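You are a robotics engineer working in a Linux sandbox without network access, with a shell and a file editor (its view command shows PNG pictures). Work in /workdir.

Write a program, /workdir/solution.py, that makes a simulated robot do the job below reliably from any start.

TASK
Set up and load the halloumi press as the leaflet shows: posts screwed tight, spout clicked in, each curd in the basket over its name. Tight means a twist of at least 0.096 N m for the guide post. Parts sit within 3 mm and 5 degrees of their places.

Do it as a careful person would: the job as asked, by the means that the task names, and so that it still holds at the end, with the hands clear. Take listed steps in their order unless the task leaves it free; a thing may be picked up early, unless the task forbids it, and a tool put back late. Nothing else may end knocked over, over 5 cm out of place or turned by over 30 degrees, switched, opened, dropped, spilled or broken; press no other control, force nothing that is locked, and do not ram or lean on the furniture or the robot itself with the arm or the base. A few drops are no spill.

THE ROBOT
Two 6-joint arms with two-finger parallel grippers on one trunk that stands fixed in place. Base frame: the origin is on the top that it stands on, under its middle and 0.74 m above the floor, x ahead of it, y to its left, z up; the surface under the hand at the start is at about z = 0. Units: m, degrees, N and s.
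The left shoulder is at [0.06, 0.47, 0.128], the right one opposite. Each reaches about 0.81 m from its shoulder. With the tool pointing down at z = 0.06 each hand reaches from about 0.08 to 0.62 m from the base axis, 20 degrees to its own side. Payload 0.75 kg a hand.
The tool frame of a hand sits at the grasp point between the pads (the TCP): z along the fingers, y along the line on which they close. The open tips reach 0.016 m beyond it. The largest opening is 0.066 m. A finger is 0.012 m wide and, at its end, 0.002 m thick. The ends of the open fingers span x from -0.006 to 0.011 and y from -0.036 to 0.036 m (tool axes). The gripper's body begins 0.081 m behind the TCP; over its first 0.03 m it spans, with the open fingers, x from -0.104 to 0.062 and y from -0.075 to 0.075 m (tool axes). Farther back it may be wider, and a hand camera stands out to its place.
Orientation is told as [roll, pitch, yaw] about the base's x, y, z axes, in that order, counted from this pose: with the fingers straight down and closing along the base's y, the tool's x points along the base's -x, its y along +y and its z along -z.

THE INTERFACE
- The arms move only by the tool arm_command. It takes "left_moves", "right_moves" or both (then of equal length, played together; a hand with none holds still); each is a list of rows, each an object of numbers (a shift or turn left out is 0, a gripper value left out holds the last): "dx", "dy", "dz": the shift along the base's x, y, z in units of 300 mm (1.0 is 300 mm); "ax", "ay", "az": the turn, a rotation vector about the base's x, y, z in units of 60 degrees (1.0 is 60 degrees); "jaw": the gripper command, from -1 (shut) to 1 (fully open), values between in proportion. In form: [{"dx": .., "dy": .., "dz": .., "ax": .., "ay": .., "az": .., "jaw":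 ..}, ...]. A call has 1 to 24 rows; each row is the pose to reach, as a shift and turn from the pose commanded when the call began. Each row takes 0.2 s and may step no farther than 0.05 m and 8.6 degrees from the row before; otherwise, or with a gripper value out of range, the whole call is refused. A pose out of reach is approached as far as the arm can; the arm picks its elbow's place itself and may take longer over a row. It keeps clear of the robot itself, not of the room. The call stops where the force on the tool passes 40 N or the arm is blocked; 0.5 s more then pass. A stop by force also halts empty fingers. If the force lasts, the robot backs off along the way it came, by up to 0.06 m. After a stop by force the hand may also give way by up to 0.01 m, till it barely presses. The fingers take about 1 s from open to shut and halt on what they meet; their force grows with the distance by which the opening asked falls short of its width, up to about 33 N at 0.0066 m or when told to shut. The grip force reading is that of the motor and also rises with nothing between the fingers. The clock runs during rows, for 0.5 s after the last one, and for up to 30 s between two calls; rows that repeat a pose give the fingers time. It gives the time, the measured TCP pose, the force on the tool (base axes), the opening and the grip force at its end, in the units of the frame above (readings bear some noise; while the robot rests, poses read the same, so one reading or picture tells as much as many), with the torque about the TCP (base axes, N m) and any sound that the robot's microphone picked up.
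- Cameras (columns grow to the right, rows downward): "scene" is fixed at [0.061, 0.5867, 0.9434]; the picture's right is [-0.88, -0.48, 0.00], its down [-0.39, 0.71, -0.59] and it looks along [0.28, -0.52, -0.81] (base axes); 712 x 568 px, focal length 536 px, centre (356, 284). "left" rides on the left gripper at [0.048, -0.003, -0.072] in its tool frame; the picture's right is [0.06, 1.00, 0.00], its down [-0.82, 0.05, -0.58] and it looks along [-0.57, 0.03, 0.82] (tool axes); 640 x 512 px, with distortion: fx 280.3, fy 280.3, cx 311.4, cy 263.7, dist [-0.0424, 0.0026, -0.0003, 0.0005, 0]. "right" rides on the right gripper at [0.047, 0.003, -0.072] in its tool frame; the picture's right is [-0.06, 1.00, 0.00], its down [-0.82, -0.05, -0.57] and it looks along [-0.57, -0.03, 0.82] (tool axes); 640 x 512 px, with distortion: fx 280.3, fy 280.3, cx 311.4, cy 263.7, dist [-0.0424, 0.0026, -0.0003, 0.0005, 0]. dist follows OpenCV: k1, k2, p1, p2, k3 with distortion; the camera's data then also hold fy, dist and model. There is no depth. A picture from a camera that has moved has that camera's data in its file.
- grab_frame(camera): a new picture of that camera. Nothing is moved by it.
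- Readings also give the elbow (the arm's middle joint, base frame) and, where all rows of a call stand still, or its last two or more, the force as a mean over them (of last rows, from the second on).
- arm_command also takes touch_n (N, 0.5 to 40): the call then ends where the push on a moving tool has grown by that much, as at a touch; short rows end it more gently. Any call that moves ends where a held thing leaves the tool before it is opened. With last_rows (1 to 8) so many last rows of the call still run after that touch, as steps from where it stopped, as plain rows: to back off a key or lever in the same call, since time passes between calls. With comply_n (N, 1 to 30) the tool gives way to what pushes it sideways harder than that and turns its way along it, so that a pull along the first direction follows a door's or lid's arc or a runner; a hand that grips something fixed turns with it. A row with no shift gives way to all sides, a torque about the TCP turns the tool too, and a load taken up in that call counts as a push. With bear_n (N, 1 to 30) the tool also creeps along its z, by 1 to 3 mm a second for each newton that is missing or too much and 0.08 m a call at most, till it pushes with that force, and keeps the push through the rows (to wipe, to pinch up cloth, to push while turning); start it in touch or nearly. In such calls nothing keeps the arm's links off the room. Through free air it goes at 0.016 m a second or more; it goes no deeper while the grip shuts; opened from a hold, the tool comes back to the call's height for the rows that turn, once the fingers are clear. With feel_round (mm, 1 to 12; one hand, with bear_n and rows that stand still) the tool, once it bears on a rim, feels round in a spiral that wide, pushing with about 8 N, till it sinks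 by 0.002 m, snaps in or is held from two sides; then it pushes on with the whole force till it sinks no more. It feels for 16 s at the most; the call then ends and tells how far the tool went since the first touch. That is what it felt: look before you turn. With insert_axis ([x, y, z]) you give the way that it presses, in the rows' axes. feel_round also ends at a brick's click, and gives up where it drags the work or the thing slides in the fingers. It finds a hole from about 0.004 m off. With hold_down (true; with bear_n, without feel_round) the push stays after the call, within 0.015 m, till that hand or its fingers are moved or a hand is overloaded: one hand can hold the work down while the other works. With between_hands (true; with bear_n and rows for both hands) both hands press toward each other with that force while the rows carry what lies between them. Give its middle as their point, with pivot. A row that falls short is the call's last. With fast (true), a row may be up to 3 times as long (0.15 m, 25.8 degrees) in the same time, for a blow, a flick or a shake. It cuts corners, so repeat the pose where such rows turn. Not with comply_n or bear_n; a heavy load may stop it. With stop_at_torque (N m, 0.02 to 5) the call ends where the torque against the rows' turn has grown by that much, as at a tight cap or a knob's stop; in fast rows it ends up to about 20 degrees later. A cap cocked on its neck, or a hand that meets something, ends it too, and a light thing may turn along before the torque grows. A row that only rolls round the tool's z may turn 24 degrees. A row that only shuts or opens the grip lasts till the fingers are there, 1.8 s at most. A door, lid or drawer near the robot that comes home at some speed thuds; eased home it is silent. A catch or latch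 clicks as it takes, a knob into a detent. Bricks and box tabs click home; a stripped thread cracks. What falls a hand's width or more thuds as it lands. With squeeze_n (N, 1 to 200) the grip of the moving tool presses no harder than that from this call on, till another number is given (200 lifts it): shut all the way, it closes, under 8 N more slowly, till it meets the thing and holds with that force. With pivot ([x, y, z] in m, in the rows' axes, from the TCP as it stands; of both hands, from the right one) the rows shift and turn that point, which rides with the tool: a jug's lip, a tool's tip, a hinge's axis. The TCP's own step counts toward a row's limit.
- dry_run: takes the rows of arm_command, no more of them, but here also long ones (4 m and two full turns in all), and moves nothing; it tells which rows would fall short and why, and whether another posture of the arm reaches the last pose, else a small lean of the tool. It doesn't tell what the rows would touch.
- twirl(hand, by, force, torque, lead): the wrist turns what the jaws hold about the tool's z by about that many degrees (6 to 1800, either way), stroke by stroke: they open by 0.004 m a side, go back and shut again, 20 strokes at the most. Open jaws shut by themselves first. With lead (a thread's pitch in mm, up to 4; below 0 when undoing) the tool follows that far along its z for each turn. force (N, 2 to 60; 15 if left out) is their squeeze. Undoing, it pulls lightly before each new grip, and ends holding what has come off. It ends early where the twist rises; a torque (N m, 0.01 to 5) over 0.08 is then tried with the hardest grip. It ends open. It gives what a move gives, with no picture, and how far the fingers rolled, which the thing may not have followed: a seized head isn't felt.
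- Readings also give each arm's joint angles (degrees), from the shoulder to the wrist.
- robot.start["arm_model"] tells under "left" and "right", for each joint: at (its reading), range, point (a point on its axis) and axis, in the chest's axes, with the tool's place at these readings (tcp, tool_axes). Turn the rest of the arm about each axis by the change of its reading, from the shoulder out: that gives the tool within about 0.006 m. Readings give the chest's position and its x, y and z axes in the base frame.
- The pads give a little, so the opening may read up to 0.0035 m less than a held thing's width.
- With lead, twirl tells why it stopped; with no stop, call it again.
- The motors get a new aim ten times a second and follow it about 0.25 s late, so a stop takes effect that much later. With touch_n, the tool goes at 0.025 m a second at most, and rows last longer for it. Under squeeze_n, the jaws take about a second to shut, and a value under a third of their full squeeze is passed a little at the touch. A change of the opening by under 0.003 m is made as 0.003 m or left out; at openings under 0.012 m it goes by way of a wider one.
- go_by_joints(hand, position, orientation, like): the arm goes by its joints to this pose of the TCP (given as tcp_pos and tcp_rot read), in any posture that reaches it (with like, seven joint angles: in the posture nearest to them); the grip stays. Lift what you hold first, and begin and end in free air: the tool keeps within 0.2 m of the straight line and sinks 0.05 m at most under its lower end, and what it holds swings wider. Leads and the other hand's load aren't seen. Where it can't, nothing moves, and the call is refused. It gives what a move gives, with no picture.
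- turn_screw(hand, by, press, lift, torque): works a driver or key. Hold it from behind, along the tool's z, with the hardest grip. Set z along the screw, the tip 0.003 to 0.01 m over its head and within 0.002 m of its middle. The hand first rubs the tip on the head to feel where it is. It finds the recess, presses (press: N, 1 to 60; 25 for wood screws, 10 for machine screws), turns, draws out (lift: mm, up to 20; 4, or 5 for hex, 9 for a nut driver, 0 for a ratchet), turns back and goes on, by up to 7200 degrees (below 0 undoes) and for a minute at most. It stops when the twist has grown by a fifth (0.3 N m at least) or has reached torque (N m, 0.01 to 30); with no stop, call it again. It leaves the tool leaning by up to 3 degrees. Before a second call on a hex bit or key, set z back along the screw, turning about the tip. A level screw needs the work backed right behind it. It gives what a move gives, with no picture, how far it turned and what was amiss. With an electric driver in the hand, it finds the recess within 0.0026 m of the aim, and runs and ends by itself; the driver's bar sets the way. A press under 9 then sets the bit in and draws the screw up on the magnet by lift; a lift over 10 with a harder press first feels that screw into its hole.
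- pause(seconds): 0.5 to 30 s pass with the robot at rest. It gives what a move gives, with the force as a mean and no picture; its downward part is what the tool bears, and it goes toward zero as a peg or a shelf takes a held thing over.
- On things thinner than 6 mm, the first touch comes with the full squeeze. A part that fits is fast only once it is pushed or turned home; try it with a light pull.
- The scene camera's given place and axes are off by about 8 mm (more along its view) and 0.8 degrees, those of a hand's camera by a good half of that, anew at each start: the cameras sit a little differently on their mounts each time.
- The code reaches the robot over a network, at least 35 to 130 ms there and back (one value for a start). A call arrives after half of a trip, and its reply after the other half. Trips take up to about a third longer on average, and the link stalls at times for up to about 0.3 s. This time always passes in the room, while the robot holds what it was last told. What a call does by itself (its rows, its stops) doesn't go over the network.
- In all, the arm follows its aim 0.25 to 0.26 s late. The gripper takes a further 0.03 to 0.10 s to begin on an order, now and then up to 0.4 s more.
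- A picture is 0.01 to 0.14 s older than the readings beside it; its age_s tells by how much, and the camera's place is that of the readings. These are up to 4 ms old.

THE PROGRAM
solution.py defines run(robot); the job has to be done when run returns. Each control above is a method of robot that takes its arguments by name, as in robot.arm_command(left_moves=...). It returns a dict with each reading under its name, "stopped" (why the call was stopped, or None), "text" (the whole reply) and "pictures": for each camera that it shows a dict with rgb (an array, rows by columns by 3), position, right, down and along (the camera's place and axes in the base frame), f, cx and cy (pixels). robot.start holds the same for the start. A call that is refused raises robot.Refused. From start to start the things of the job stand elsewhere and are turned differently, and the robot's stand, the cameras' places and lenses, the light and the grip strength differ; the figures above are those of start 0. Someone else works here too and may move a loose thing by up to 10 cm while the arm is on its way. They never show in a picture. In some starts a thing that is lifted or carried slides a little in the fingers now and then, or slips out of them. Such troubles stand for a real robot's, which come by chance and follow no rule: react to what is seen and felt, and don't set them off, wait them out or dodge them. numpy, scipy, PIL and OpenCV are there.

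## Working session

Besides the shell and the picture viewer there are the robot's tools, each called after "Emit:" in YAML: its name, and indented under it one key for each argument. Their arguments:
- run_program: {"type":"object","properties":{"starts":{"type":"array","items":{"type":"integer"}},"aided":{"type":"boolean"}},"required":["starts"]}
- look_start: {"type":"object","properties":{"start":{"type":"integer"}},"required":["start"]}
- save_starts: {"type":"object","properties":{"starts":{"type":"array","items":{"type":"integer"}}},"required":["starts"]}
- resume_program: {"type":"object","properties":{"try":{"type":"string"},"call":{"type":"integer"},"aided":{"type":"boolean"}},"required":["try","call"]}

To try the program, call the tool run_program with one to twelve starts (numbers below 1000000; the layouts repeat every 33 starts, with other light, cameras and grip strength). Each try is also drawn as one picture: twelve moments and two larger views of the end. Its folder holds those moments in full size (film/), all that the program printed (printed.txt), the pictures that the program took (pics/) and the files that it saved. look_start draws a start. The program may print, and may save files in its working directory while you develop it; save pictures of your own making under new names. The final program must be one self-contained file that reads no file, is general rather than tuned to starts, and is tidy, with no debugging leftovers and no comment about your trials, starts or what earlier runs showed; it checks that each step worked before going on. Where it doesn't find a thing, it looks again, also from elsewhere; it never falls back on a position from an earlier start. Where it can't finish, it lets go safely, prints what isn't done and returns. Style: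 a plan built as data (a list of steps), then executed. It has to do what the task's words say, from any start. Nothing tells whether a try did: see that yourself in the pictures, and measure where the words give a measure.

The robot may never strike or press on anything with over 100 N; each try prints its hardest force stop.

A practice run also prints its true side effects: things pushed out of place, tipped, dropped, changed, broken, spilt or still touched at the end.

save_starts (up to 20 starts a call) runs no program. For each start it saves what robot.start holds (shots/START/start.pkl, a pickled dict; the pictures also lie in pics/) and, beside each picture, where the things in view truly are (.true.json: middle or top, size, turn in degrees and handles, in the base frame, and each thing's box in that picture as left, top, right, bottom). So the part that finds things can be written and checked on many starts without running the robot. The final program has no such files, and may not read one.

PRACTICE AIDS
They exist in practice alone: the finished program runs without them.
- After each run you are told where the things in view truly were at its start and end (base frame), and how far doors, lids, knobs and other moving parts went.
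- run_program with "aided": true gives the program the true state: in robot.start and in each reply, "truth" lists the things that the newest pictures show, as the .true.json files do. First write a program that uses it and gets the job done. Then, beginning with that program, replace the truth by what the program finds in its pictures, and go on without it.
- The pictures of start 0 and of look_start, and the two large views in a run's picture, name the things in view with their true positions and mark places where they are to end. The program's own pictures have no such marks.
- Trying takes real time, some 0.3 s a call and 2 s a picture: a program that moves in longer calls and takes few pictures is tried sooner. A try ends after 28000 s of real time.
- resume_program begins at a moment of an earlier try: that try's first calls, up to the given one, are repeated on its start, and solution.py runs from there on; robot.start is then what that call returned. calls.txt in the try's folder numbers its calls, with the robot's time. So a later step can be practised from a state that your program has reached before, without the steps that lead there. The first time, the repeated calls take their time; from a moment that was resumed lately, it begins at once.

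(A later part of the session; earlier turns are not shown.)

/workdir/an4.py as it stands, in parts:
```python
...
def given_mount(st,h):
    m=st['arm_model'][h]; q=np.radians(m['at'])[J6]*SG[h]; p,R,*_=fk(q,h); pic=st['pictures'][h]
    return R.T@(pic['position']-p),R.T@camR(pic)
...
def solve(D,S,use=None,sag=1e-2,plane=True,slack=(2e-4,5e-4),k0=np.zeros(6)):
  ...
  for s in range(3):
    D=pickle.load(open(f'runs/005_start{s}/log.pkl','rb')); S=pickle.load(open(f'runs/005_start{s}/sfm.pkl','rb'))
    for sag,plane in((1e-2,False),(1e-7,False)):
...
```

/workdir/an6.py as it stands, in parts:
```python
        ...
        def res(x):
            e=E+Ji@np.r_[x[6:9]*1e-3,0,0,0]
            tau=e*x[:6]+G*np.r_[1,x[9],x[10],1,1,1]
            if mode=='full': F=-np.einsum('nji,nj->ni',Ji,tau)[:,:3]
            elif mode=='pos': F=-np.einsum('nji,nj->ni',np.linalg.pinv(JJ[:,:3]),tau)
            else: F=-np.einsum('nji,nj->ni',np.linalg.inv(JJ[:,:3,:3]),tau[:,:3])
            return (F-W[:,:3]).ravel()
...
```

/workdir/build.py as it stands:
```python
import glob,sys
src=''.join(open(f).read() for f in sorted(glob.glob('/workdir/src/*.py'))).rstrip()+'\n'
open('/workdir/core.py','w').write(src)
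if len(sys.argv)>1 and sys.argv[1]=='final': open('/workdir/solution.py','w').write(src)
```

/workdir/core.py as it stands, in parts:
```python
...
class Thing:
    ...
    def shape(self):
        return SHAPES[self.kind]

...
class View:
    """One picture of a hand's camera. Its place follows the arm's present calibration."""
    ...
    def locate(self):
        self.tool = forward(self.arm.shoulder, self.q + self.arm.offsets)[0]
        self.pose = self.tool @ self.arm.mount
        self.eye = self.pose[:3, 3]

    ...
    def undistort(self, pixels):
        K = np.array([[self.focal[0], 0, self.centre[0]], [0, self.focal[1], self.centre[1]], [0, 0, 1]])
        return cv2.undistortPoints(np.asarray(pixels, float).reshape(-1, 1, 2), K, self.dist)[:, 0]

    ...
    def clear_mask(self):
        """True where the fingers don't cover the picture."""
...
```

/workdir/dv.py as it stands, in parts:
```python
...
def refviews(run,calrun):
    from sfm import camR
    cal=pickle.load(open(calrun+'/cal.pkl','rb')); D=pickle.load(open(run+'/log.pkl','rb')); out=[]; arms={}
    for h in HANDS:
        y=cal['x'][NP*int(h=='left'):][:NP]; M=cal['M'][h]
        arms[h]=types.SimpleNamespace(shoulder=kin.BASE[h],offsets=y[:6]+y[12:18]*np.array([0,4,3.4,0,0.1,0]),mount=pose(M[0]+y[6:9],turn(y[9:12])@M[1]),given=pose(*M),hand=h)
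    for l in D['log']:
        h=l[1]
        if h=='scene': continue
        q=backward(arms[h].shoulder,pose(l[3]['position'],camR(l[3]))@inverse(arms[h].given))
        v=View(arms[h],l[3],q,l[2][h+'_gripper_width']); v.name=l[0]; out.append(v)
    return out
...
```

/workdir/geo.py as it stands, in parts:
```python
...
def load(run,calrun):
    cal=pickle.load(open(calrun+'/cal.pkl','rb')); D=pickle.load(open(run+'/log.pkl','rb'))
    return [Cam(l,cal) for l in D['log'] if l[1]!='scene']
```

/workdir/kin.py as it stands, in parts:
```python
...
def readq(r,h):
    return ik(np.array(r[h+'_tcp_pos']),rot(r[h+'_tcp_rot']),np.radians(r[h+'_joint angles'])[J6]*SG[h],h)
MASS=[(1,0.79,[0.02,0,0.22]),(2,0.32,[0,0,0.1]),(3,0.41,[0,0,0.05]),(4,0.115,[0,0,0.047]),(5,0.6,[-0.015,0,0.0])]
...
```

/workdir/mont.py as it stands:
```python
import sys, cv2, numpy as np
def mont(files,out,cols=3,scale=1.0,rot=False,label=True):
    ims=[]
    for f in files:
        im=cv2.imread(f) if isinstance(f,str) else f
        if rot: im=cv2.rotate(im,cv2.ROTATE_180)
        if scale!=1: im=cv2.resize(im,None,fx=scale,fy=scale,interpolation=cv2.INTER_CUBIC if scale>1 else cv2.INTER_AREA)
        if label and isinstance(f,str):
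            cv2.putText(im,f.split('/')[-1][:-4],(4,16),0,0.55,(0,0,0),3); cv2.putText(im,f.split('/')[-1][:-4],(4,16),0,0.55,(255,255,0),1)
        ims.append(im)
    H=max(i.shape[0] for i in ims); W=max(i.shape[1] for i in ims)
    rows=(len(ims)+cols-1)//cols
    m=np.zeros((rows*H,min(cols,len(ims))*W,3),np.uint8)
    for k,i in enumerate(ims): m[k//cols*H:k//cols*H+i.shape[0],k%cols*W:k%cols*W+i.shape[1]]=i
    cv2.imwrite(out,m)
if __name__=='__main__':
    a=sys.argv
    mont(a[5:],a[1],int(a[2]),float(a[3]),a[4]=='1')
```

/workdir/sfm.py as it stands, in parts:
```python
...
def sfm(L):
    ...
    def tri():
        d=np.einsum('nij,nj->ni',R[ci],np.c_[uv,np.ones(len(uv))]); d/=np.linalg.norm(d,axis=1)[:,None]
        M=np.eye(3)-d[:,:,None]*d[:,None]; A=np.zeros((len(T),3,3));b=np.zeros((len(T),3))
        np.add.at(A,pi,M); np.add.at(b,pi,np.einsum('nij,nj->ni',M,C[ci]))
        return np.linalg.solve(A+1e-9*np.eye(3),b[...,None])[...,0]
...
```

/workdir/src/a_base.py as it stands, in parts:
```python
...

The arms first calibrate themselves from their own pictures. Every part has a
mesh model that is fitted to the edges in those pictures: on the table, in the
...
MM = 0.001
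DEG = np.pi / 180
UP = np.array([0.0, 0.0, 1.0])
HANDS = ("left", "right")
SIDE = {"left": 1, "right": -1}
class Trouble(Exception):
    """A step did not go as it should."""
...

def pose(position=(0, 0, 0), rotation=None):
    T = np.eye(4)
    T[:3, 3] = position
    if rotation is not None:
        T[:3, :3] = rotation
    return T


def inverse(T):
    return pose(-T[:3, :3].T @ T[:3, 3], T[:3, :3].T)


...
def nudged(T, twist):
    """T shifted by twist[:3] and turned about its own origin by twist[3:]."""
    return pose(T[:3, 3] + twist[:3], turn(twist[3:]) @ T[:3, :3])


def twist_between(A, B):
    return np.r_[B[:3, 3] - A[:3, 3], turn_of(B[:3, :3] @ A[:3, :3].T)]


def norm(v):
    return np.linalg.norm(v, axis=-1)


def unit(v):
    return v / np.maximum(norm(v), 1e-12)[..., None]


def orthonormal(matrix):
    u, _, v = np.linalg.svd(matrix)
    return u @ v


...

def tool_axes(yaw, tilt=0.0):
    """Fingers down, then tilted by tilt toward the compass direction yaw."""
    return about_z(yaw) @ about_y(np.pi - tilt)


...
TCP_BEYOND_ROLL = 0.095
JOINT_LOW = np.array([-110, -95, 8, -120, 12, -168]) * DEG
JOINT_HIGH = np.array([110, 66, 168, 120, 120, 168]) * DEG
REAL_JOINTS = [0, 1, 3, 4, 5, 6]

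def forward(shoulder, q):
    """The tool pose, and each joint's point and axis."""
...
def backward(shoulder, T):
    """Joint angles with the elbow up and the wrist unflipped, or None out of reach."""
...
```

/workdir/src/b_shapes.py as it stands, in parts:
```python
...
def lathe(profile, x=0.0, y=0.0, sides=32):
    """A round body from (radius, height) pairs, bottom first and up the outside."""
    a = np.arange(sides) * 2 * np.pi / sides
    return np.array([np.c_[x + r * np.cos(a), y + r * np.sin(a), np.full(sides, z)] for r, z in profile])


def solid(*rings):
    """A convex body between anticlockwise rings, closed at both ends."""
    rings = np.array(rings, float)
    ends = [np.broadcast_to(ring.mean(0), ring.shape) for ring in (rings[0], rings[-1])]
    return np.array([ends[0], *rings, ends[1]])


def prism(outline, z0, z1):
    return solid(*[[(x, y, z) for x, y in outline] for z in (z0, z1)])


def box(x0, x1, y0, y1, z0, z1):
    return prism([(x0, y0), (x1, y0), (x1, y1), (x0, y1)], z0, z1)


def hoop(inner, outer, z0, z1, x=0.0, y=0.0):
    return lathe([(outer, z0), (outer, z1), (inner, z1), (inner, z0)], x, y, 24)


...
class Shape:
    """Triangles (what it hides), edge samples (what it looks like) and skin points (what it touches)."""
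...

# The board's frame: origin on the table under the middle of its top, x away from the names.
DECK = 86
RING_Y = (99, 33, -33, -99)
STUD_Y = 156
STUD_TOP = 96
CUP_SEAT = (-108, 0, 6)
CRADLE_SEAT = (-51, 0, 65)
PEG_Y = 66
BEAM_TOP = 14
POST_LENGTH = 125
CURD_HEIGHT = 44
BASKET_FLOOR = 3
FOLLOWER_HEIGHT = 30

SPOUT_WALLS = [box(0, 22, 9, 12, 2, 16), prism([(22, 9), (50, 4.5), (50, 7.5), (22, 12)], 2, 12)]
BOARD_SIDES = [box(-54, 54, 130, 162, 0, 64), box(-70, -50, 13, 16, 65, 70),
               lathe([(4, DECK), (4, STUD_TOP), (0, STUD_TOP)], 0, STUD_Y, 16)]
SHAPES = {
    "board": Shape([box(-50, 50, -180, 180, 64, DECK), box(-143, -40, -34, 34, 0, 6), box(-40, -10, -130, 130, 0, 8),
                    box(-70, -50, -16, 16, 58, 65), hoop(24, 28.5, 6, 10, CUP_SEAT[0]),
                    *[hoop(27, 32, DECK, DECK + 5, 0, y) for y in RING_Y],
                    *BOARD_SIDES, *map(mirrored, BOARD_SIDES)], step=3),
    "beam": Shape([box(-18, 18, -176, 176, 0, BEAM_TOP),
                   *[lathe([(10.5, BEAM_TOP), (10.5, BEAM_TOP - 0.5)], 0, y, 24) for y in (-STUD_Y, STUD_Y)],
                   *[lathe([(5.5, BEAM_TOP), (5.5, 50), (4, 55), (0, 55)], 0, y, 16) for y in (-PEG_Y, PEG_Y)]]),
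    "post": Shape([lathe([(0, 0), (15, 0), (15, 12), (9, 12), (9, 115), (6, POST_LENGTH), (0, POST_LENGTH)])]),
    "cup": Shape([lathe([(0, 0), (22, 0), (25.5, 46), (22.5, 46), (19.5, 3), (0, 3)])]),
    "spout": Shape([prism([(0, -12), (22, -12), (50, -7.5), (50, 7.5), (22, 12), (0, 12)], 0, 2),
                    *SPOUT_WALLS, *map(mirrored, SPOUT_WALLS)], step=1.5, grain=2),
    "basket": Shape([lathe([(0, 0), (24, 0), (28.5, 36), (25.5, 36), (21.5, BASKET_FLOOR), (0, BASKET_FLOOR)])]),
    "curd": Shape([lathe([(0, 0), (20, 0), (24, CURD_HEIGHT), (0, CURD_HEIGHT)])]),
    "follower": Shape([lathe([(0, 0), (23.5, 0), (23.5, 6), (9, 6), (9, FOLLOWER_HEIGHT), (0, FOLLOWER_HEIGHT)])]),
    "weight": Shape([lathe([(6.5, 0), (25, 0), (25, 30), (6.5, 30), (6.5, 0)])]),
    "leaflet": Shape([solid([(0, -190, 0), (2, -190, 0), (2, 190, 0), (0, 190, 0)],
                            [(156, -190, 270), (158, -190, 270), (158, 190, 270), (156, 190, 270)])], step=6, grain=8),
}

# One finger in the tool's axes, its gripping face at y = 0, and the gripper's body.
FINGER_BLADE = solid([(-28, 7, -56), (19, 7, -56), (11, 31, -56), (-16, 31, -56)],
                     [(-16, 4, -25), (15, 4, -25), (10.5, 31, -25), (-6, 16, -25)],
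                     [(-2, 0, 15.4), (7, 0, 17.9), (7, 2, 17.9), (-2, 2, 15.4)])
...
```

View /workdir/v/a.png

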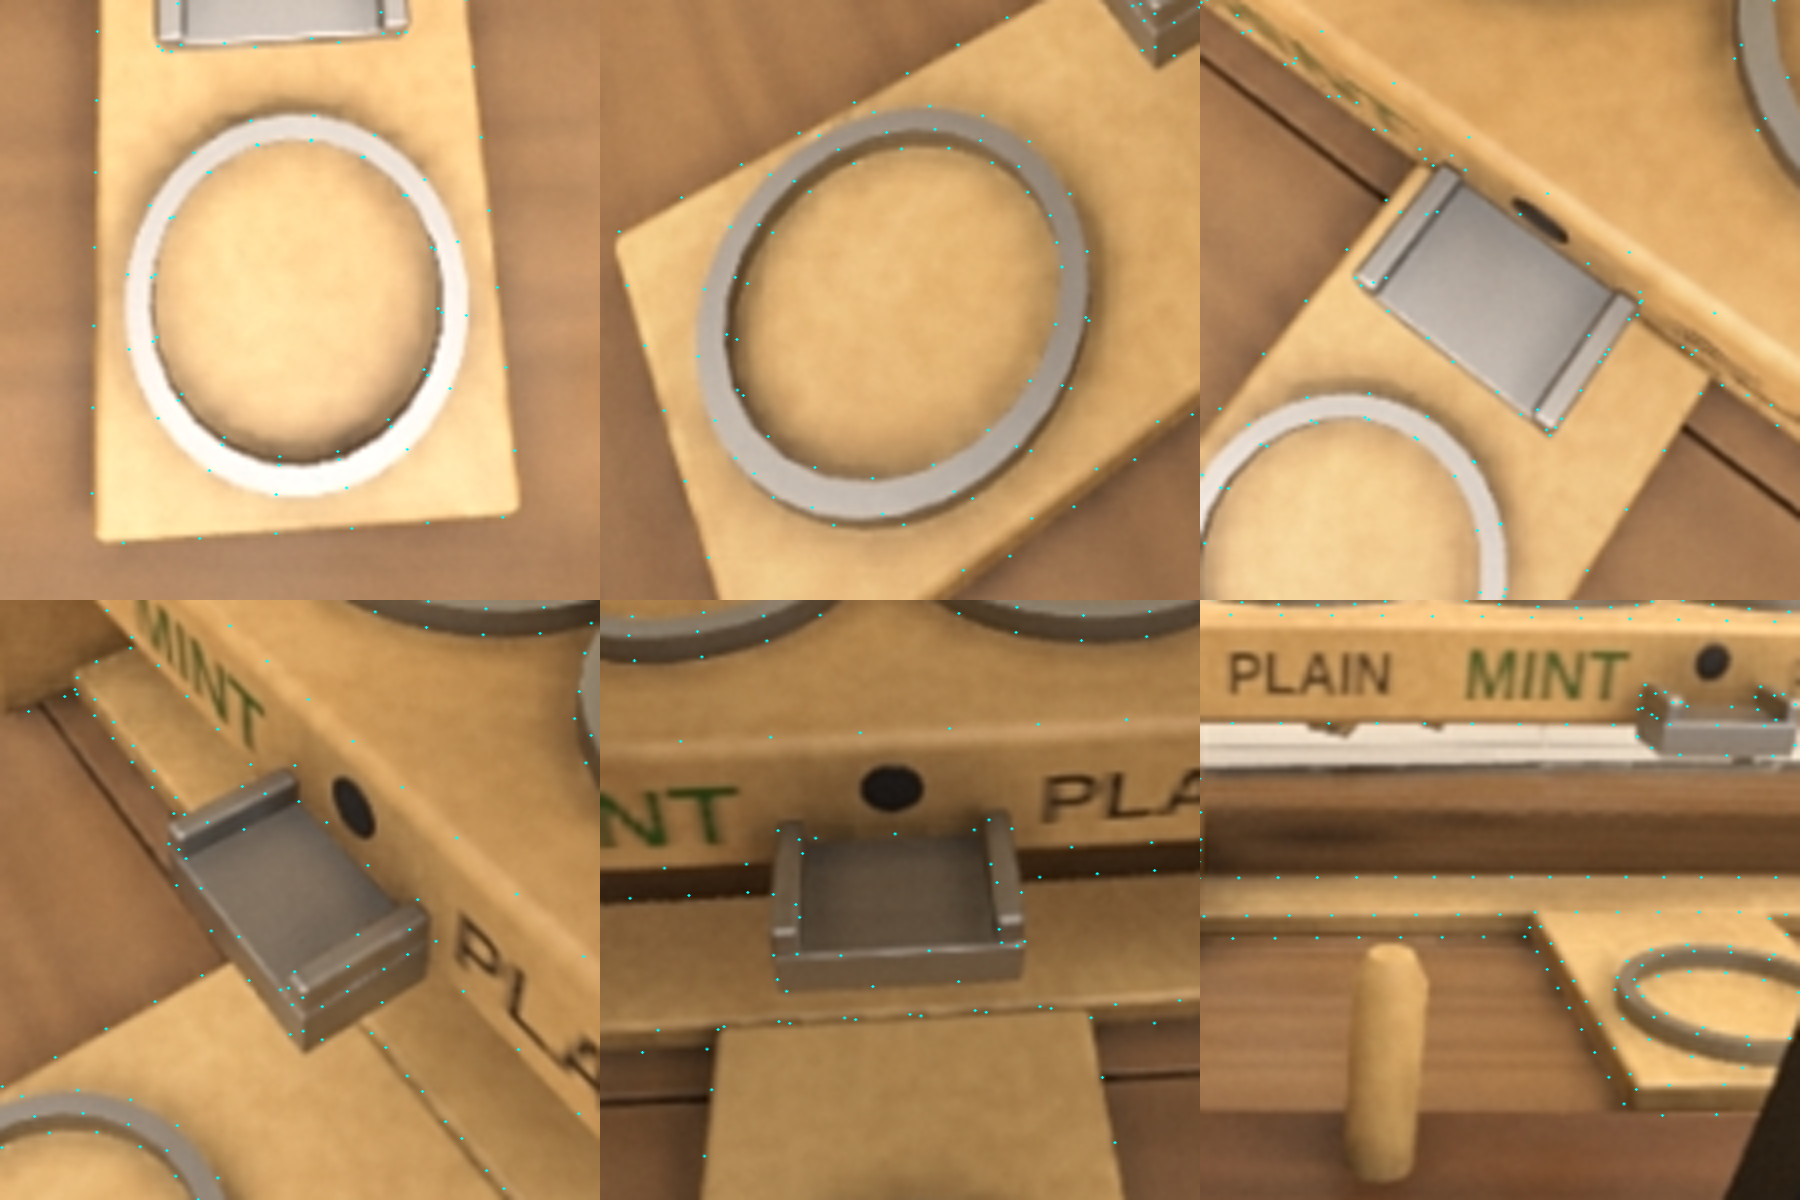

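```bash
cd /workdir; python3 - <<'E'
import json,glob,numpy as np,collections
S=collections.defaultdict(set)
for s in range(33):
    T={}
    for f in glob.glob(f'/workdir/shots/{s}/pics/*.true.json'):
        for t in json.load(open(f))['things']:
            T[(t['name'],tuple(t['centre']))]=t
            if t['tilt']==0: S[t['name']].add(tuple(t['size']))
    b=[t for t in T.values() if t['name']=='draining board'][0]
    a=np.radians(b['yaw']+90); c=np.array(b['centre'][:2])+0.0395*np.array([np.cos(a),np.sin(a)]); ey=np.array([-np.sin(a),np.cos(a)])
    d=lambda y,h:np.linalg.norm(c+ey*y-[.06,.47*h])
    m=lambda y:min(d(y,1),d(y,-1))
    print(s,c.round(3),b['yaw'],'stud %.2f %.2f mid %.2f peg %.2f %.2f rings L'%(m(.157),m(-.157),m(0),m(.066),m(-.066)),[round(d(y,1),2).item() for y in(.099,.033,-.033,-.099)],'R',[round(d(y,-1),2).item() for y in(.099,.033,-.033,-.099)])
for k,v in S.items(): print(k,sorted(v)[:6])
E
```

```text
0 [ 0.42  -0.047] -90.0 stud 0.51 0.45 mid 0.56 peg 0.58 0.51 rings L [0.55, 0.6, 0.66, 0.71] R [0.63, 0.58, 0.53, 0.48]
1 [0.476 0.059] -87.0 stud 0.48 0.56 mid 0.59 peg 0.54 0.63 rings L [0.52, 0.56, 0.61, 0.66] R [0.75, 0.7, 0.65, 0.6]
2 [0.451 0.014] -85.0 stud 0.48 0.52 mid 0.60 peg 0.55 0.58 rings L [0.52, 0.57, 0.63, 0.68] R [0.7, 0.65, 0.6, 0.56]
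3 [ 0.467 -0.094] -91.0 stud 0.58 0.46 mid 0.55 peg 0.60 0.51 rings L [0.62, 0.67, 0.72, 0.78] R [0.63, 0.58, 0.53, 0.49]
4 [0.486 0.057] -95.0 stud 0.51 0.55 mid 0.59 peg 0.55 0.62 rings L [0.54, 0.57, 0.62, 0.66] R [0.76, 0.71, 0.65, 0.6]
5 [0.441 0.004] -94.0 stud 0.50 0.49 mid 0.60 peg 0.56 0.56 rings L [0.53, 0.58, 0.63, 0.68] R [0.69, 0.64, 0.58, 0.53]
6 [0.459 0.06 ] -89.0 stud 0.47 0.55 mid 0.57 peg 0.53 0.61 rings L [0.51, 0.55, 0.6, 0.65] R [0.74, 0.69, 0.64, 0.59]
7 [0.436 0.061] -84.0 stud 0.44 0.54 mid 0.56 peg 0.50 0.60 rings L [0.48, 0.53, 0.58, 0.64] R [0.73, 0.68, 0.63, 0.58]
8 [0.48  0.007] -85.0 stud 0.51 0.54 mid 0.63 peg 0.57 0.59 rings L [0.55, 0.6, 0.65, 0.71] R [0.71, 0.66, 0.61, 0.57]
9 [ 0.511 -0.05 ] -89.0 stud 0.58 0.52 mid 0.62 peg 0.64 0.57 rings L [0.62, 0.66, 0.71, 0.77] R [0.69, 0.64, 0.59, 0.56]
10 [ 0.463 -0.049] -90.0 stud 0.54 0.48 mid 0.58 peg 0.61 0.54 rings L [0.58, 0.63, 0.68, 0.74] R [0.66, 0.61, 0.56, 0.52]
11 [0.46 0.15] -90.0 stud 0.43 0.61 mid 0.51 peg 0.47 0.56 rings L [0.46, 0.49, 0.53, 0.58] R [0.82, 0.77, 0.71, 0.66]
12 [ 0.467 -0.004] -90.0 stud 0.52 0.51 mid 0.62 peg 0.58 0.57 rings L [0.55, 0.6, 0.65, 0.7] R [0.7, 0.64, 0.59, 0.55]
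13 [0.496 0.062] -91.0 stud 0.51 0.57 mid 0.60 peg 0.56 0.64 rings L [0.54, 0.58, 0.62, 0.67] R [0.77, 0.71, 0.66, 0.61]
14 [ 0.466 -0.042] -86.0 stud 0.53 0.50 mid 0.59 peg 0.60 0.55 rings L [0.57, 0.63, 0.68, 0.74] R [0.66, 0.61, 0.57, 0.53]
15 [ 0.459 -0.05 ] -90.0 stud 0.54 0.48 mid 0.58 peg 0.60 0.53 rings L [0.58, 0.63, 0.68, 0.74] R [0.65, 0.6, 0.56, 0.51]
16 [ 0.443 -0.055] -88.0 stud 0.53 0.47 mid 0.57 peg 0.60 0.52 rings L [0.57, 0.62, 0.68, 0.73] R [0.64, 0.59, 0.54, 0.5]
17 [0.492 0.044] -94.0 stud 0.52 0.55 mid 0.61 peg 0.57 0.62 rings L [0.55, 0.59, 0.63, 0.68] R [0.75, 0.7, 0.65, 0.59]
18 [0.46 0.05] -90.0 stud 0.48 0.54 mid 0.58 peg 0.53 0.61 rings L [0.51, 0.56, 0.6, 0.66] R [0.74, 0.68, 0.63, 0.58]
19 [0.437 0.057] -85.0 stud 0.44 0.54 mid 0.56 peg 0.51 0.60 rings L [0.48, 0.53, 0.59, 0.64] R [0.73, 0.67, 0.62, 0.58]
20 [ 0.459 -0.05 ] -90.0 stud 0.54 0.48 mid 0.58 peg 0.60 0.53 rings L [0.58, 0.63, 0.68, 0.74] R [0.65, 0.6, 0.56, 0.51]
21 [ 0.498 -0.03 ] -93.0 stud 0.56 0.52 mid 0.62 peg 0.62 0.57 rings L [0.6, 0.64, 0.69, 0.74] R [0.7, 0.65, 0.6, 0.55]
22 [ 0.497 -0.051] -88.0 stud 0.56 0.51 mid 0.61 peg 0.63 0.56 rings L [0.61, 0.65, 0.71, 0.76] R [0.68, 0.63, 0.58, 0.55]
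23 [ 0.375 -0.011] -91.0 stud 0.45 0.43 mid 0.56 peg 0.52 0.50 rings L [0.5, 0.55, 0.6, 0.66] R [0.64, 0.59, 0.53, 0.48]
24 [0.487 0.015] -86.0 stud 0.51 0.55 mid 0.62 peg 0.57 0.60 rings L [0.55, 0.6, 0.65, 0.7] R [0.72, 0.67, 0.62, 0.58]
25 [0.5   0.055] -87.0 stud 0.50 0.58 mid 0.61 peg 0.56 0.64 rings L [0.54, 0.58, 0.63, 0.68] R [0.76, 0.71, 0.66, 0.62]
26 [0.46 0.05] -90.0 stud 0.48 0.54 mid 0.58 peg 0.53 0.61 rings L [0.51, 0.56, 0.6, 0.66] R [0.74, 0.68, 0.63, 0.58]
27 [0.47  0.091] -90.0 stud 0.47 0.58 mid 0.56 peg 0.52 0.61 rings L [0.5, 0.54, 0.58, 0.63] R [0.78, 0.72, 0.67, 0.62]
28 [0.483 0.066] -91.0 stud 0.49 0.57 mid 0.59 peg 0.54 0.63 rings L [0.52, 0.56, 0.61, 0.66] R [0.76, 0.71, 0.66, 0.61]
29 [0.41 0.  ] -90.0 stud 0.47 0.47 mid 0.59 peg 0.53 0.53 rings L [0.51, 0.56, 0.61, 0.67] R [0.67, 0.61, 0.56, 0.51]
30 [0.478 0.05 ] -89.0 stud 0.49 0.56 mid 0.59 peg 0.55 0.62 rings L [0.53, 0.57, 0.62, 0.67] R [0.75, 0.69, 0.64, 0.59]
31 [0.46 0.  ] -90.0 stud 0.51 0.51 mid 0.62 peg 0.57 0.57 rings L [0.55, 0.59, 0.64, 0.7] R [0.7, 0.64, 0.59, 0.55]
32 [ 0.341 -0.042] 94.0 stud 0.40 0.45 mid 0.51 peg 0.46 0.52 rings L [0.67, 0.61, 0.55, 0.5] R [0.44, 0.49, 0.54, 0.59]
draining board [(0.36, 0.199, 0.096)]
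whey cup [(0.052, 0.052, 0.046)]
rush basket [(0.058, 0.057, 0.036)]
plain curd [(0.048, 0.048, 0.044)]
curd follower [(0.047, 0.047, 0.03)]
mint curd [(0.048, 0.048, 0.044)]
chilli curd [(0.048, 0.048, 0.044)]
press beam [(0.352, 0.036, 0.055)]
press weight [(0.05, 0.05, 0.03)]
```

```bash
cd /workdir; python3 - <<'E'
from mont import mont
import cv2
mont(['shots/32/pics/000_scene.png',cv2.rotate(cv2.imread('shots/32/pics/000_left.png'),cv2.ROTATE_180),cv2.rotate(cv2.imread('shots/32/pics/000_right.png'),cv2.ROTATE_180)],'v/a.png',3)
E
```

```text
(no output)
```

View /workdir/v/a.png

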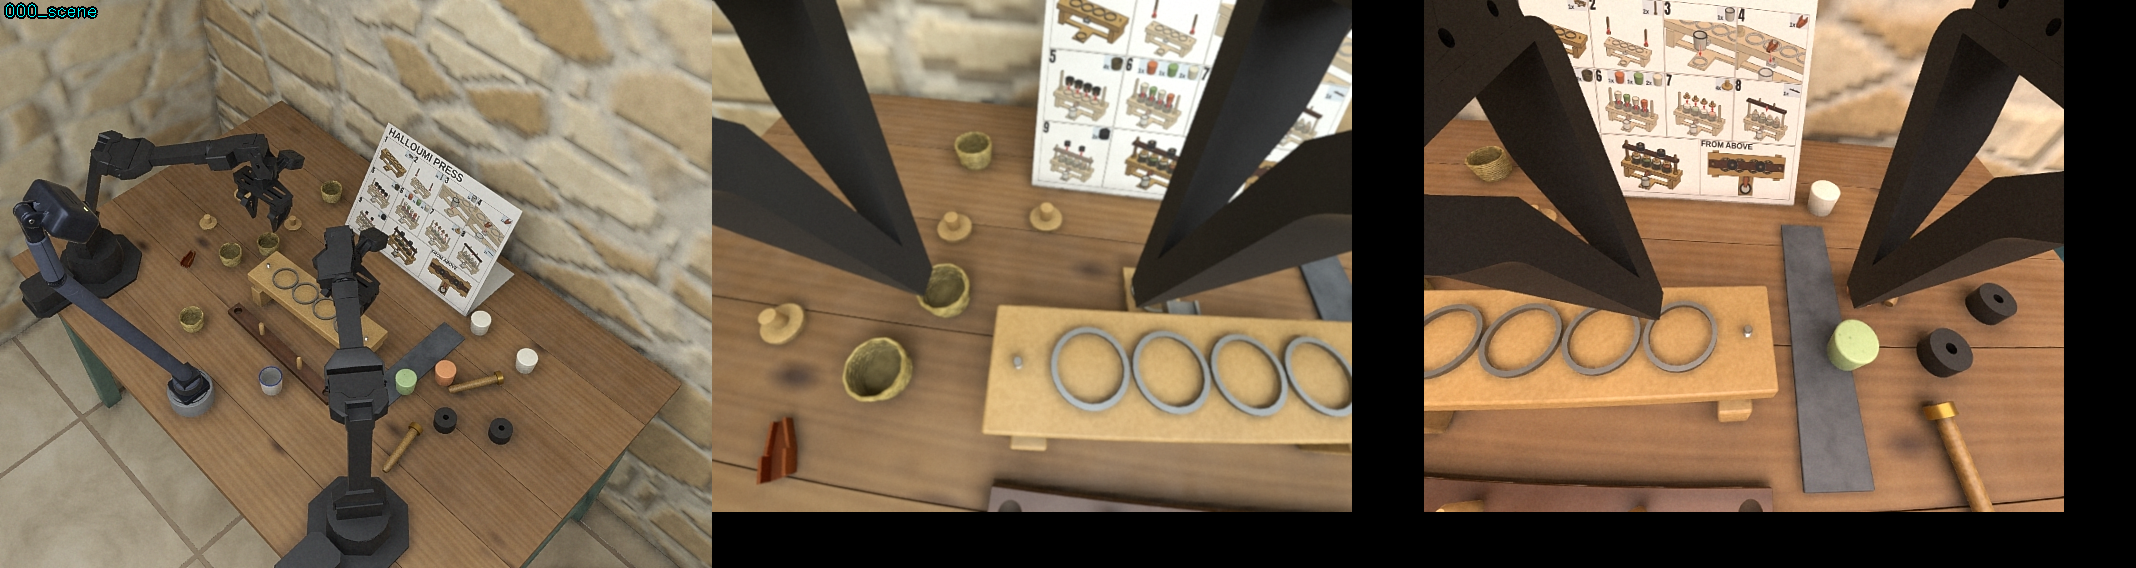

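```bash
cd /workdir
python3 - <<'E'
import re
s=open('/workdir/src/b_shapes.py').read()
i=s.index("# The board's frame")
s=s[:i]+'''# The board's frame: origin on the table under the middle of its top, x away from the names.
DECK = 86
FRONT = -49.5
RING_Y = (99, 33, -33, -99)
STUD_Y = 157
STUD_TOP = 95.5
CUP_SEAT = (-105, 0, 7.5)
CRADLE_SEAT = (FRONT - 0.5, 0, 65.7)
PEG_Y = 66
PEG_TOP = 55
BEAM_TOP = 16
POST_LENGTH = 125
CURD_HEIGHT = 44
BASKET_FLOOR = 3
FOLLOWER_HEIGHT = 30

SPOUT_WALLS = [box(0, 21.4, 9.2, 11.8, 2, 16), prism([(21.4, 9.2), (49, 4.5), (49, 6.7), (21.4, 11.8)], 2, 10)]
BOARD_SIDES = [box(-59.5, 59.5, 130, 159.5, 0, 61), box(-70, FRONT, 13.3, 16.4, 65.7, 70.6),
               lathe([(3.7, DECK), (3.7, STUD_TOP), (0, STUD_TOP)], 0, STUD_Y, 16)]
SHAPES = {
    "board": Shape([box(FRONT, -FRONT, -179.7, 179.7, 61, DECK), box(-139, -39.5, -34, 34, 0, 7.5),
                    box(-39.5, -8.5, -130, 130, 0, 7), box(-70, FRONT, -16.4, 16.4, 58.7, 65.7),
                    hoop(24.1, 28.1, 7.5, 13, CUP_SEAT[0]), *[hoop(27, 31.7, DECK, 90.4, 0, y) for y in RING_Y],
                    *BOARD_SIDES, *map(mirrored, BOARD_SIDES)], step=3),
    "beam": Shape([box(-18, 18, -176, 176, 0, BEAM_TOP),
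                   *[lathe([(10, BEAM_TOP), (10, BEAM_TOP - 0.5)], 0, y, 24) for y in (-STUD_Y, STUD_Y)],
                   *[lathe([(6, BEAM_TOP), (6, 50), (3.7, PEG_TOP), (0, PEG_TOP)], 0, y, 16) for y in (-PEG_Y, PEG_Y)]]),
    "post": Shape([lathe([(0, 0), (15.5, 0), (15.5, 12), (9, 12), (9, 115), (6, POST_LENGTH), (0, POST_LENGTH)])]),
    "cup": Shape([lathe([(0, 0), (22.8, 0), (26.2, 46), (23, 46), (20.6, 3), (0, 3)])]),
    "spout": Shape([prism([(0, -11.8), (21.4, -11.8), (49, -6.7), (49, 6.7), (21.4, 11.8), (0, 11.8)], 0, 2),
                    *SPOUT_WALLS, *map(mirrored, SPOUT_WALLS)], step=1.5, grain=2),
    "basket": Shape([lathe([(0, 0), (24.8, 0), (29, 35.8), (25.6, 35.8), (22.5, BASKET_FLOOR), (0, BASKET_FLOOR)])]),
    "curd": Shape([lathe([(0, 0), (20.4, 0), (24.2, CURD_HEIGHT - 2), (22.5, CURD_HEIGHT), (0, CURD_HEIGHT)])]),
    "follower": Shape([lathe([(0, 0), (23.5, 0), (23.5, 7.8), (8.9, 7.8), (8.9, FOLLOWER_HEIGHT), (0, FOLLOWER_HEIGHT)])]),
    "weight": Shape([lathe([(6.5, 0), (25, 0), (25, 30), (6.5, 30), (6.5, 0)])]),
    "leaflet": Shape([solid([(0, -190, 0), (2, -190, 0), (2, 190, 0), (0, 190, 0)],
                            [(156, -190, 270), (158, -190, 270), (158, 190, 270), (156, 190, 270)])], step=6, grain=8),
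}

'''+s[s.index("# One finger in"):]
open('/workdir/src/b_shapes.py','w').write(s)
E
cat > src/d_arm.py <<'E'
# ----------------------------------------------------------------------- arms

FRICTION = np.array([0.33, 0.6, 0.6, 0.1, 0.2, 0.35]) * DEG
OWN_SAG = np.array([0, 1.3, 1.3, 0, 0, 0]) * DEG
COMPLIANCE = np.array([0, 0.22, 0.25, 2.0, 1.0, 0]) * DEG
WIDEST = 0.066
ROW_SHIFT, ROW_TURN = 0.03, 6 * DEG
PATH_ROWS = 20


def camera_pose(picture):
    return pose(picture["position"], orthonormal(np.c_[picture["right"], picture["down"], picture["along"]]))


class Arm:
    """One arm, in true angles and poses. Its moves make up for the sag and friction of its joints."""

    def __init__(self, robot, hand):
        model, chest = robot.start["arm_model"][hand], np.array(robot.start["chest position"])
        self.robot, self.hand = robot, hand
        self.shoulder = self.told_shoulder = np.round(chest + model["point"][1], 3)
        tool = pose(self.shoulder - model["point"][1] + model["tcp"], orthonormal(np.array(model["tool_axes"]).T))
        self.mount = self.told_mount = inverse(tool) @ camera_pose(robot.start["pictures"][hand])
        self.offsets, self.friction, self.load, self.jaw = np.zeros(6), FRICTION.copy(), 0.0, WIDEST
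        self.read(robot.start)
        self.command = self.reading + self.sag(self.reading)

    def read(self, reply):
        axes = Rotation.from_euler("xyz", reply[self.hand + "_tcp_rot"], degrees=True).as_matrix() @ tool_axes(0)
        self.reading = backward(self.told_shoulder, pose(reply[self.hand + "_tcp_pos"], axes))
        self.opening = reply[self.hand + "_gripper_width"]
        self.reply = reply

    @property
    def q(self):
        return self.reading + self.offsets

    @property
    def tool(self):
        return self.tool_at(self.q)

    def tool_at(self, q):
        return forward(self.shoulder, q)[0]

    def angles_for(self, T):
        """The joint angles of a tool pose, or None where the arm can't take it."""
        q = backward(self.shoulder, T)
        if q is not None and (JOINT_LOW < q - self.offsets).all() and (q - self.offsets < JOINT_HIGH).all():
            return q
        return None

    def line(self, A, B):
        """Joint angles along the straight line from A to B, or None where it leaves the arm's reach."""
        twist = twist_between(A, B)
        count = 2 + int(max(norm(twist[:3]) / 0.008, norm(twist[3:]) / (3 * DEG)))
        path = [backward(self.shoulder, nudged(A, twist * share)) for share in np.linspace(0, 1, count)]
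        if any(q is None for q in path) or np.abs(np.diff(path, axis=0)).max() > 30 * DEG:
            return None
        return np.array(path)

    def sag(self, q):
        T, points, axes = forward(self.shoulder, q)
        lever = np.cross(axes, T[:3, 3] - points)[:, 2]
        return lever * (OWN_SAG + COMPLIANCE * self.load)

    def send(self, commands, **options):
        start, rows = forward(self.shoulder, self.command)[0], []
        for command in commands:
            twist = twist_between(start, forward(self.shoulder, command)[0]) / np.repeat([0.3, 60 * DEG], 3)
            rows.append(dict(zip(("dx", "dy", "dz", "ax", "ay", "az"), twist.tolist()), jaw=2 * self.jaw / WIDEST - 1))
        self.read(self.robot.arm_command(**{self.hand + "_moves": rows}, **options))
        self.command = self.reading + self.sag(self.reading) if self.reply["stopped"] else commands[-1]

    def drive(self, targets, free=True):
        """One call through the targets. A move through free air also teaches the friction."""
        targets, before, way, commands = targets - self.offsets, self.reading, np.zeros(6), []
        for q, step in zip(targets, np.diff([before, *targets], axis=0)):
            way = np.where(np.abs(step) > 0.02 * DEG, np.sign(step), way)
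            commands.append(q + self.sag(q) + way * self.friction)
        self.send(commands + [commands[-1]] * 2 + [commands[-1] - way * self.friction])
        if free and not self.reply["stopped"]:
            miss = (targets[-1] - self.reading) * np.abs(way)
            if np.abs(targets[-1] - before).max() < 4 * DEG:
                miss = miss / 2
                self.friction = (self.friction + way * miss).clip(0.5 * FRICTION, 1.8 * FRICTION)
            self.command = self.command - miss

    def follow(self, path, pace=1.0, free=True):
        """Runs along a path of joint angles, easing in and out."""
        path = np.array(path)
        tools = [self.tool_at(q) for q in path]
        twists = np.array([twist_between(a, b) for a, b in zip(tools, tools[1:])])
        rows = np.maximum(norm(twists[:, :3]) / ROW_SHIFT, norm(twists[:, 3:]) / ROW_TURN)
        clock = np.r_[0, np.cumsum(rows / pace + 1e-6)]
        calls = int(clock[-1] / (PATH_ROWS - 3)) + 1
        span = clock[-1] / calls
        speeds = np.ones(int(span) + 1) if span < 2 else np.r_[0.3, 0.7, np.ones(int(span) - 1), 0.7, 0.3]
        for call in range(calls):
            times = span * (call + np.cumsum(speeds) / speeds.sum())
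            self.drive(np.array([np.interp(times, clock, joint) for joint in path.T]).T, free)
            if self.reply["stopped"]:
                raise Trouble(f"the {self.hand} arm was stopped: {self.reply['stopped']}")

    def glide(self, T, pace=1.0, free=True):
        path = self.line(self.tool, T)
        if path is None:
            raise Trouble(f"the {self.hand} arm has no straight way there")
        self.follow(path, pace, free)

    def settle(self, T, within=0.5 * MM, lever=0.05):
        """Corrects the pose in free air till it is off by no more than that, also a lever's length from the TCP."""
        for _ in range(5):
            miss = twist_between(self.tool, T)
            if max(norm(miss[:3]), lever * norm(miss[3:])) < within:
                return
            self.glide(T)

    def grip(self, opening, squeeze=200):
        self.jaw = float(np.clip(opening, 0, WIDEST))
        self.send([self.command] * 3, squeeze_n=squeeze)

    def look(self):
        picture = self.robot.grab_frame(camera=self.hand)["pictures"][self.hand]
        self.reading = backward(self.told_shoulder, camera_pose(picture) @ inverse(self.told_mount))
        return View(self, picture, self.reading, self.opening)


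E
cat > src/e_calibration.py <<'E'
# ---------------------------------------------------------------- calibration
# Joint offsets and camera mounts, by bundle adjustment of features that several pictures share.

ARM_DOUBT = np.r_[[2 * DEG] * 6, [8 * MM] * 3, [0.5 * DEG] * 3]
PICTURE_DOUBT = np.repeat([0.2 * MM, 0.03 * DEG], 3)


def features_of(view):
    sift = cv2.SIFT_create(1500, contrastThreshold=0.015, enable_precise_upscale=True)
    marks, looks = sift.detectAndCompute(cv2.cvtColor(view.rgb, cv2.COLOR_RGB2GRAY), view.clear_mask().astype(np.uint8))
    if len(marks) < 2:
        return np.zeros((2, 2)), np.zeros((2, 128), np.float32)
    return view.undistort([mark.pt for mark in marks]), np.sqrt(looks / looks.sum(1, keepdims=True))


def matches_between(first, second):
    distance = np.sqrt(2 - 2 * (first[1] @ second[1].T).clip(0, 1))
    nearest, ranked = distance.argmin(1), np.partition(distance, 1, axis=1)
    mutual = distance.argmin(0)[nearest] == np.arange(len(nearest))
    kept = np.flatnonzero(mutual & (ranked[:, 0] < 0.8 * ranked[:, 1]))
    if len(kept) >= 15:
        agree = cv2.findEssentialMat(first[0][kept], second[0][nearest[kept]], np.eye(3), cv2.USAC_MAGSAC, 0.999, 0.003)[1]
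        if agree is not None and agree.sum() >= 15:
            return np.c_[kept, nearest[kept]][agree[:, 0] > 0]
    return np.zeros((0, 2), int)


def feature_tracks(views):
    """For each sighting of a shared feature: the picture, the feature, and its ray in the camera's axes."""
    features = [features_of(view) for view in views]
    first = np.cumsum([0] + [len(rays) for rays, _ in features])
    stances = np.array([np.r_[view.eye + 0.2 * view.pose[:3, 2], 0.1 * view.pose[:3, 2]] for view in views])
    pairs = {tuple(sorted((i, j))) for i, stance in enumerate(stances) for j in norm(stances - stance).argsort()[1:15]}
    links = np.vstack([matches_between(features[i], features[j]) + first[[i, j]] for i, j in sorted(pairs)])
    graph = sparse.coo_matrix((np.ones(len(links)), links.T), shape=(first[-1],) * 2)
    track = sparse.csgraph.connected_components(graph, directed=False)[1]
    picture = np.repeat(np.arange(len(views)), np.diff(first))
    sightings = np.bincount(track)
    pictures = np.bincount(np.unique(np.c_[track, picture], axis=0)[:, 0])
    kept = ((sightings >= 2) & (sightings == pictures))[track]
    rays = np.vstack([rays for rays, _ in features])
    return picture[kept], np.unique(track[kept], return_inverse=True)[1], rays[kept]


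def sums_by(index, values):
    sums = np.zeros((index.max() + 1, *values.shape[1:]))
    np.add.at(sums, index, values)
    return sums


def triangulate(cameras, track, rays):
    ways = unit(np.einsum("nij,nj->ni", cameras[:, :3, :3], np.c_[rays, np.ones(len(rays))]))
    across = np.eye(3) - ways[:, :, None] * ways[:, None]
    return np.linalg.solve(sums_by(track, across) + 1e-9 * np.eye(3), sums_by(track, across @ cameras[:, :3, 3:]))[..., 0]


def calibrate(arms, views):
    """Sets each arm's offsets and mount, with the table at z = 0. Gives the median error in pixels."""
    picture, track, rays = feature_tracks(views)
    doubt = np.r_[np.tile(ARM_DOUBT, len(arms)), np.tile(PICTURE_DOUBT, len(views))]
    errors, size, table = np.zeros(len(doubt)), 6 * len(views), 0.0
    for k, arm in enumerate(arms):
        errors[12 * k:12 * k + 12] = np.r_[arm.offsets, twist_between(arm.told_mount, arm.mount)]
    for round_, scale in enumerate([30, 20, 10, 10, 5, 5, 3, 2, 1, 1, 0.6, 0.5, 0.5, 0.5, 0.5, 0.5]):
        cameras, chain = [], np.c_[np.zeros((size, 12 * len(arms))), np.eye(size)]
        for i, view in enumerate(views):
            at = 12 * arms.index(view.arm)
            tool, points, axes = forward(view.arm.told_shoulder, view.q + errors[at:at + 6])
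            camera = tool @ nudged(view.arm.told_mount, errors[at + 6:at + 12])
            cameras.append(nudged(camera, errors[12 * len(arms) + 6 * i:][:6]))
            chain[6 * i:6 * i + 6, at:at + 12] = np.c_[np.c_[np.cross(axes, camera[:3, 3] - points), axes].T,
                                                       np.kron(np.eye(2), tool[:3, :3])]
        cameras = np.array(cameras)[picture]
        if round_ in (0, 2, 4, 6):
            marks = triangulate(cameras, track, rays)
        reach = marks[track] - cameras[:, :3, 3]
        local = np.einsum("nji,nj->ni", cameras[:, :3, :3], reach)
        depth = local[:, 2:].clip(0.02)
        miss = (local[:, :2] / depth - rays) * views[0].focal
        weight = ((0.04 < depth) & (depth < 1.5)) / np.hypot(1, norm(miss)[:, None] / scale) / max(0.6 * scale, 0.3)
        by_mark = np.concatenate([np.broadcast_to(np.eye(2), (len(rays), 2, 2)), -(local[:, :2] / depth)[..., None]], 2)
        by_mark = by_mark @ cameras[:, :3, :3].transpose(0, 2, 1) * (weight * views[0].focal / depth)[..., None]
        slopes = np.concatenate([-by_mark, np.cross(by_mark, reach[:, None]), by_mark], 2)
        columns = np.c_[6 * picture[:, None] + np.arange(6), size + 3 * track[:, None] + np.arange(3)]
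        jacobian = sparse.csr_matrix((slopes.ravel(), np.repeat(columns, 2, 0).ravel(), np.arange(2 * len(rays) + 1) * 9))
        hessian, gradient = (jacobian.T @ jacobian).tocsr(), jacobian.T @ (miss * weight).ravel()
        blocks = sums_by(track, by_mark.transpose(0, 2, 1) @ by_mark) + 100 * np.eye(3)
        if round_ >= 10:
            sure = (np.linalg.inv(blocks)[:, 2, 2] < (2 * MM) ** 2) & (np.abs(marks[:, 2] - table) < 6 * MM)
            table = np.median(marks[sure, 2]) if sure.any() else table
            height = marks[:, 2] - table
            pull = sure * (np.abs(height) < 3 * MM) / (MM ** 2 + height ** 2)
            blocks[:, 2, 2] += pull
            gradient[size + 2::3] += pull * height
        loose = sparse.bsr_matrix((np.linalg.inv(blocks), np.arange(len(marks)), np.arange(len(marks) + 1))).tocsr()
        coupling = hessian[:size, size:]
        reduced = (hessian[:size, :size] - coupling @ loose @ coupling.T).toarray()
        step = -np.linalg.solve(chain.T @ reduced @ chain + np.diag(doubt ** -2),
                                chain.T @ (gradient[:size] - coupling @ (loose @ gradient[size:])) + errors / doubt ** 2)
        errors += step
        marks -= (loose @ (gradient[size:] + coupling.T @ (chain @ step))).reshape(-1, 3)
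    for k, arm in enumerate(arms):
        arm.offsets, arm.mount = errors[12 * k:12 * k + 6], nudged(arm.told_mount, errors[12 * k + 6:12 * k + 12])
        arm.shoulder = arm.told_shoulder - table * UP
    for view in views:
        view.locate()
    return float(np.median(norm(miss)))


E
python3 - <<'E'
s=open('/workdir/src/a_base.py').read()
s=s.replace("JOINT_LOW = np.array([-110, -95, 8, -120, 12, -168]) * DEG","JOINT_LOW = np.array([-120, -95, 29, -130, 18, -166]) * DEG").replace("JOINT_HIGH = np.array([110, 66, 168, 120, 120, 168]) * DEG\nREAL_JOINTS = [0, 1, 3, 4, 5, 6]","JOINT_HIGH = np.array([120, 66, 165, 130, 120, 166]) * DEG")
open('/workdir/src/a_base.py','w').write(s)
E
python3 build.py; cat > t_cal.py <<'E'
from core import *
import pickle,types,time,sys
np.set_printoptions(precision=2,suppress=True,linewidth=170)
for s in range(3):
  D=pickle.load(open(f'runs/005_start{s}/log.pkl','rb')); rob=types.SimpleNamespace(start=D['start'])
  ref=None
  for sub in (slice(0,None,1),slice(0,None,3),slice(1,None,3),slice(2,None,4)):
    arms={h:Arm(rob,h) for h in HANDS}
    V=[View(arms[l[1]],l[3],backward(arms[l[1]].told_shoulder,camera_pose(l[3])@inverse(arms[l[1]].told_mount)),l[2][l[1]+'_gripper_width']) for l in D['log'] if l[1]!='scene'][sub]
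    t=time.time(); e=calibrate(list(arms.values()),V)
    print(s,len(V),'err %.2f t %.1f'%(e,time.time()-t),arms['left'].shoulder*1e3)
    if ref is None: ref=arms
    for h,a in arms.items():
        q=backward(a.shoulder,pose((.45,.05*SIDE[h],.12),tool_axes(-SIDE[h]*.8,.5)))
        print('   ',np.degrees(a.offsets),twist_between(a.told_mount,a.mount)*np.repeat([1e3,1/DEG],3),'dTCP',twist_between(ref[h].tool_at(q+ref[h].offsets),a.tool_at(q+a.offsets))*np.repeat([1e3,1/DEG],3))
    del V
E
python3 t_cal.py
```

```text
0 90 err 0.23 t 22.7 [ 60.   470.   124.87]
    [-0.5   0.02 -0.35  1.3  -1.62  3.12] [-0.46  2.03 -4.   -0.15  0.11  0.19] dTCP [0. 0. 0. 0. 0. 0.]
    [-0.37 -0.03 -0.46  0.88 -0.83 -0.59] [-4.84 -1.81 -0.43  0.31 -0.32 -0.03] dTCP [0. 0. 0. 0. 0. 0.]
0 30 err 0.19 t 8.1 [ 60.   470.   124.62]
    [-0.48  0.04 -0.25  1.31 -1.73  3.15] [-0.63  2.29 -4.38 -0.12  0.14  0.19] dTCP [ 0.07  0.22 -0.99  0.03  0.   -0.01]
    [-0.39  0.03 -0.45  0.87 -0.88 -0.61] [-4.85 -1.89 -0.36  0.29 -0.31 -0.03] dTCP [ 0.21 -0.03 -0.81 -0.02  0.   -0.  ]
0 30 err 0.20 t 8.2 [ 60.   470.   124.48]
    [-0.49  0.02 -0.44  1.31 -1.54  3.14] [-0.59  2.22 -3.87 -0.19  0.12  0.19] dTCP [ 0.17 -0.    0.04  0.01 -0.01 -0.01]
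    [-0.36 -0.01 -0.55  0.86 -0.77 -0.56] [-5.05 -1.69 -0.57  0.28 -0.32 -0.03] dTCP [ 0.1   0.18 -0.06  0.01 -0.01 -0.02]
0 22 err 0.18 t 6.4 [ 60.   470.   121.56]
    [-0.49  0.02 -0.51  1.3  -1.45  3.12] [-0.62  1.57 -3.83 -0.25  0.16  0.19] dTCP [ 0.18 -0.03 -2.47  0.    0.01  0.02]
    [-0.35 -0.11 -0.33  0.89 -0.93 -0.6 ] [-4.63 -1.99 -0.87  0.28 -0.35 -0.03] dTCP [-0.32 -0.05 -3.21  0.04 -0.02  0.02]
1 90 err 0.25 t 20.0 [ 60.   470.   125.71]
    [ 0.8  -0.27  0.04 -1.73  0.79  1.48] [-3.36 -2.96  2.99 -0.48  0.5   0.1 ] dTCP [0. 0. 0. 0. 0. 0.]
    [-0.13 -0.42  0.27  0.83 -0.71  2.55] [ 7.18  6.05 -9.73  0.18 -0.42  0.14] dTCP [0. 0. 0. 0. 0. 0.]
1 30 err 0.19 t 7.2 [ 60.   470.   124.82]
    [ 0.76 -0.29  0.03 -1.7   0.8   1.52] [-3.32 -2.74  3.32 -0.47  0.46  0.1 ] dTCP [-0.28 -0.26 -0.63  0.01 -0.04 -0.09]
    [-0.16 -0.45  0.28  0.82 -0.7   2.56] [ 7.59  6.27 -9.81  0.19 -0.43  0.14] dTCP [ 0.14 -0.22 -0.68  0.01 -0.01 -0.03]
1 30 err 0.21 t 7.4 [ 60.   470.   125.84]
    [ 0.78 -0.19  0.06 -1.73  0.69  1.55] [-3.52 -2.54  3.33 -0.44  0.48  0.11] dTCP [-0.04 -0.28 -0.69  0.02 -0.01 -0.07]
    [-0.16 -0.37  0.23  0.82 -0.69  2.53] [ 7.49  5.64 -9.02  0.16 -0.42  0.14] dTCP [ 0.27 -0.12 -0.19 -0.04  0.01 -0.01]
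1 22 err 0.20 t 6.3 [ 60.   470.   126.02]
    [ 0.74 -0.3   0.08 -1.71  0.77  1.46] [-3.01 -2.95  3.16 -0.51  0.43  0.1 ] dTCP [-0.51 -0.33  0.41 -0.01 -0.01 -0.04]
    [-0.09 -0.46  0.24  0.83 -0.67  2.55] [ 7.22  6.05 -9.55  0.2  -0.43  0.14] dTCP [-0.3   0.29  0.81  0.02 -0.02  0.04]Traceback (most recent call last):
  File "/workdir/t_cal.py", line 9, in <module>
    V=[View(arms[l[1]],l[3],backward(arms[l[1]].told_shoulder,camera_pose(l[3])@inverse(arms[l[1]].told_mount)),l[2][l[1]+'_gripper_width']) for l in D['log'] if l[1]!='scene'][sub]
       ~~~~^^^^^^^^^^^^^^^^^^^^^^^^^^^^^^^^^^^^^^^^^^^^^^^^^^^^^^^^^^^^^^^^^^^^^^^^^^^^^^^^^^^^^^^^^^^^^^^^^^^^^^^^^^^^^^^^^^^^^^^^^^^^^^^^^
  File "/workdir/core.py", line 294, in __init__
    self.locate()
    ~~~~~~~~~~~^^
  File "/workdir/core.py", line 297, in locate
    self.tool = forward(self.arm.shoulder, self.q + self.arm.offsets)[0]
                                           ~~~~~~~^~~~~~~~~~~~~~~~~~
TypeError: unsupported operand type(s) for +: 'NoneType' and 'float'
```

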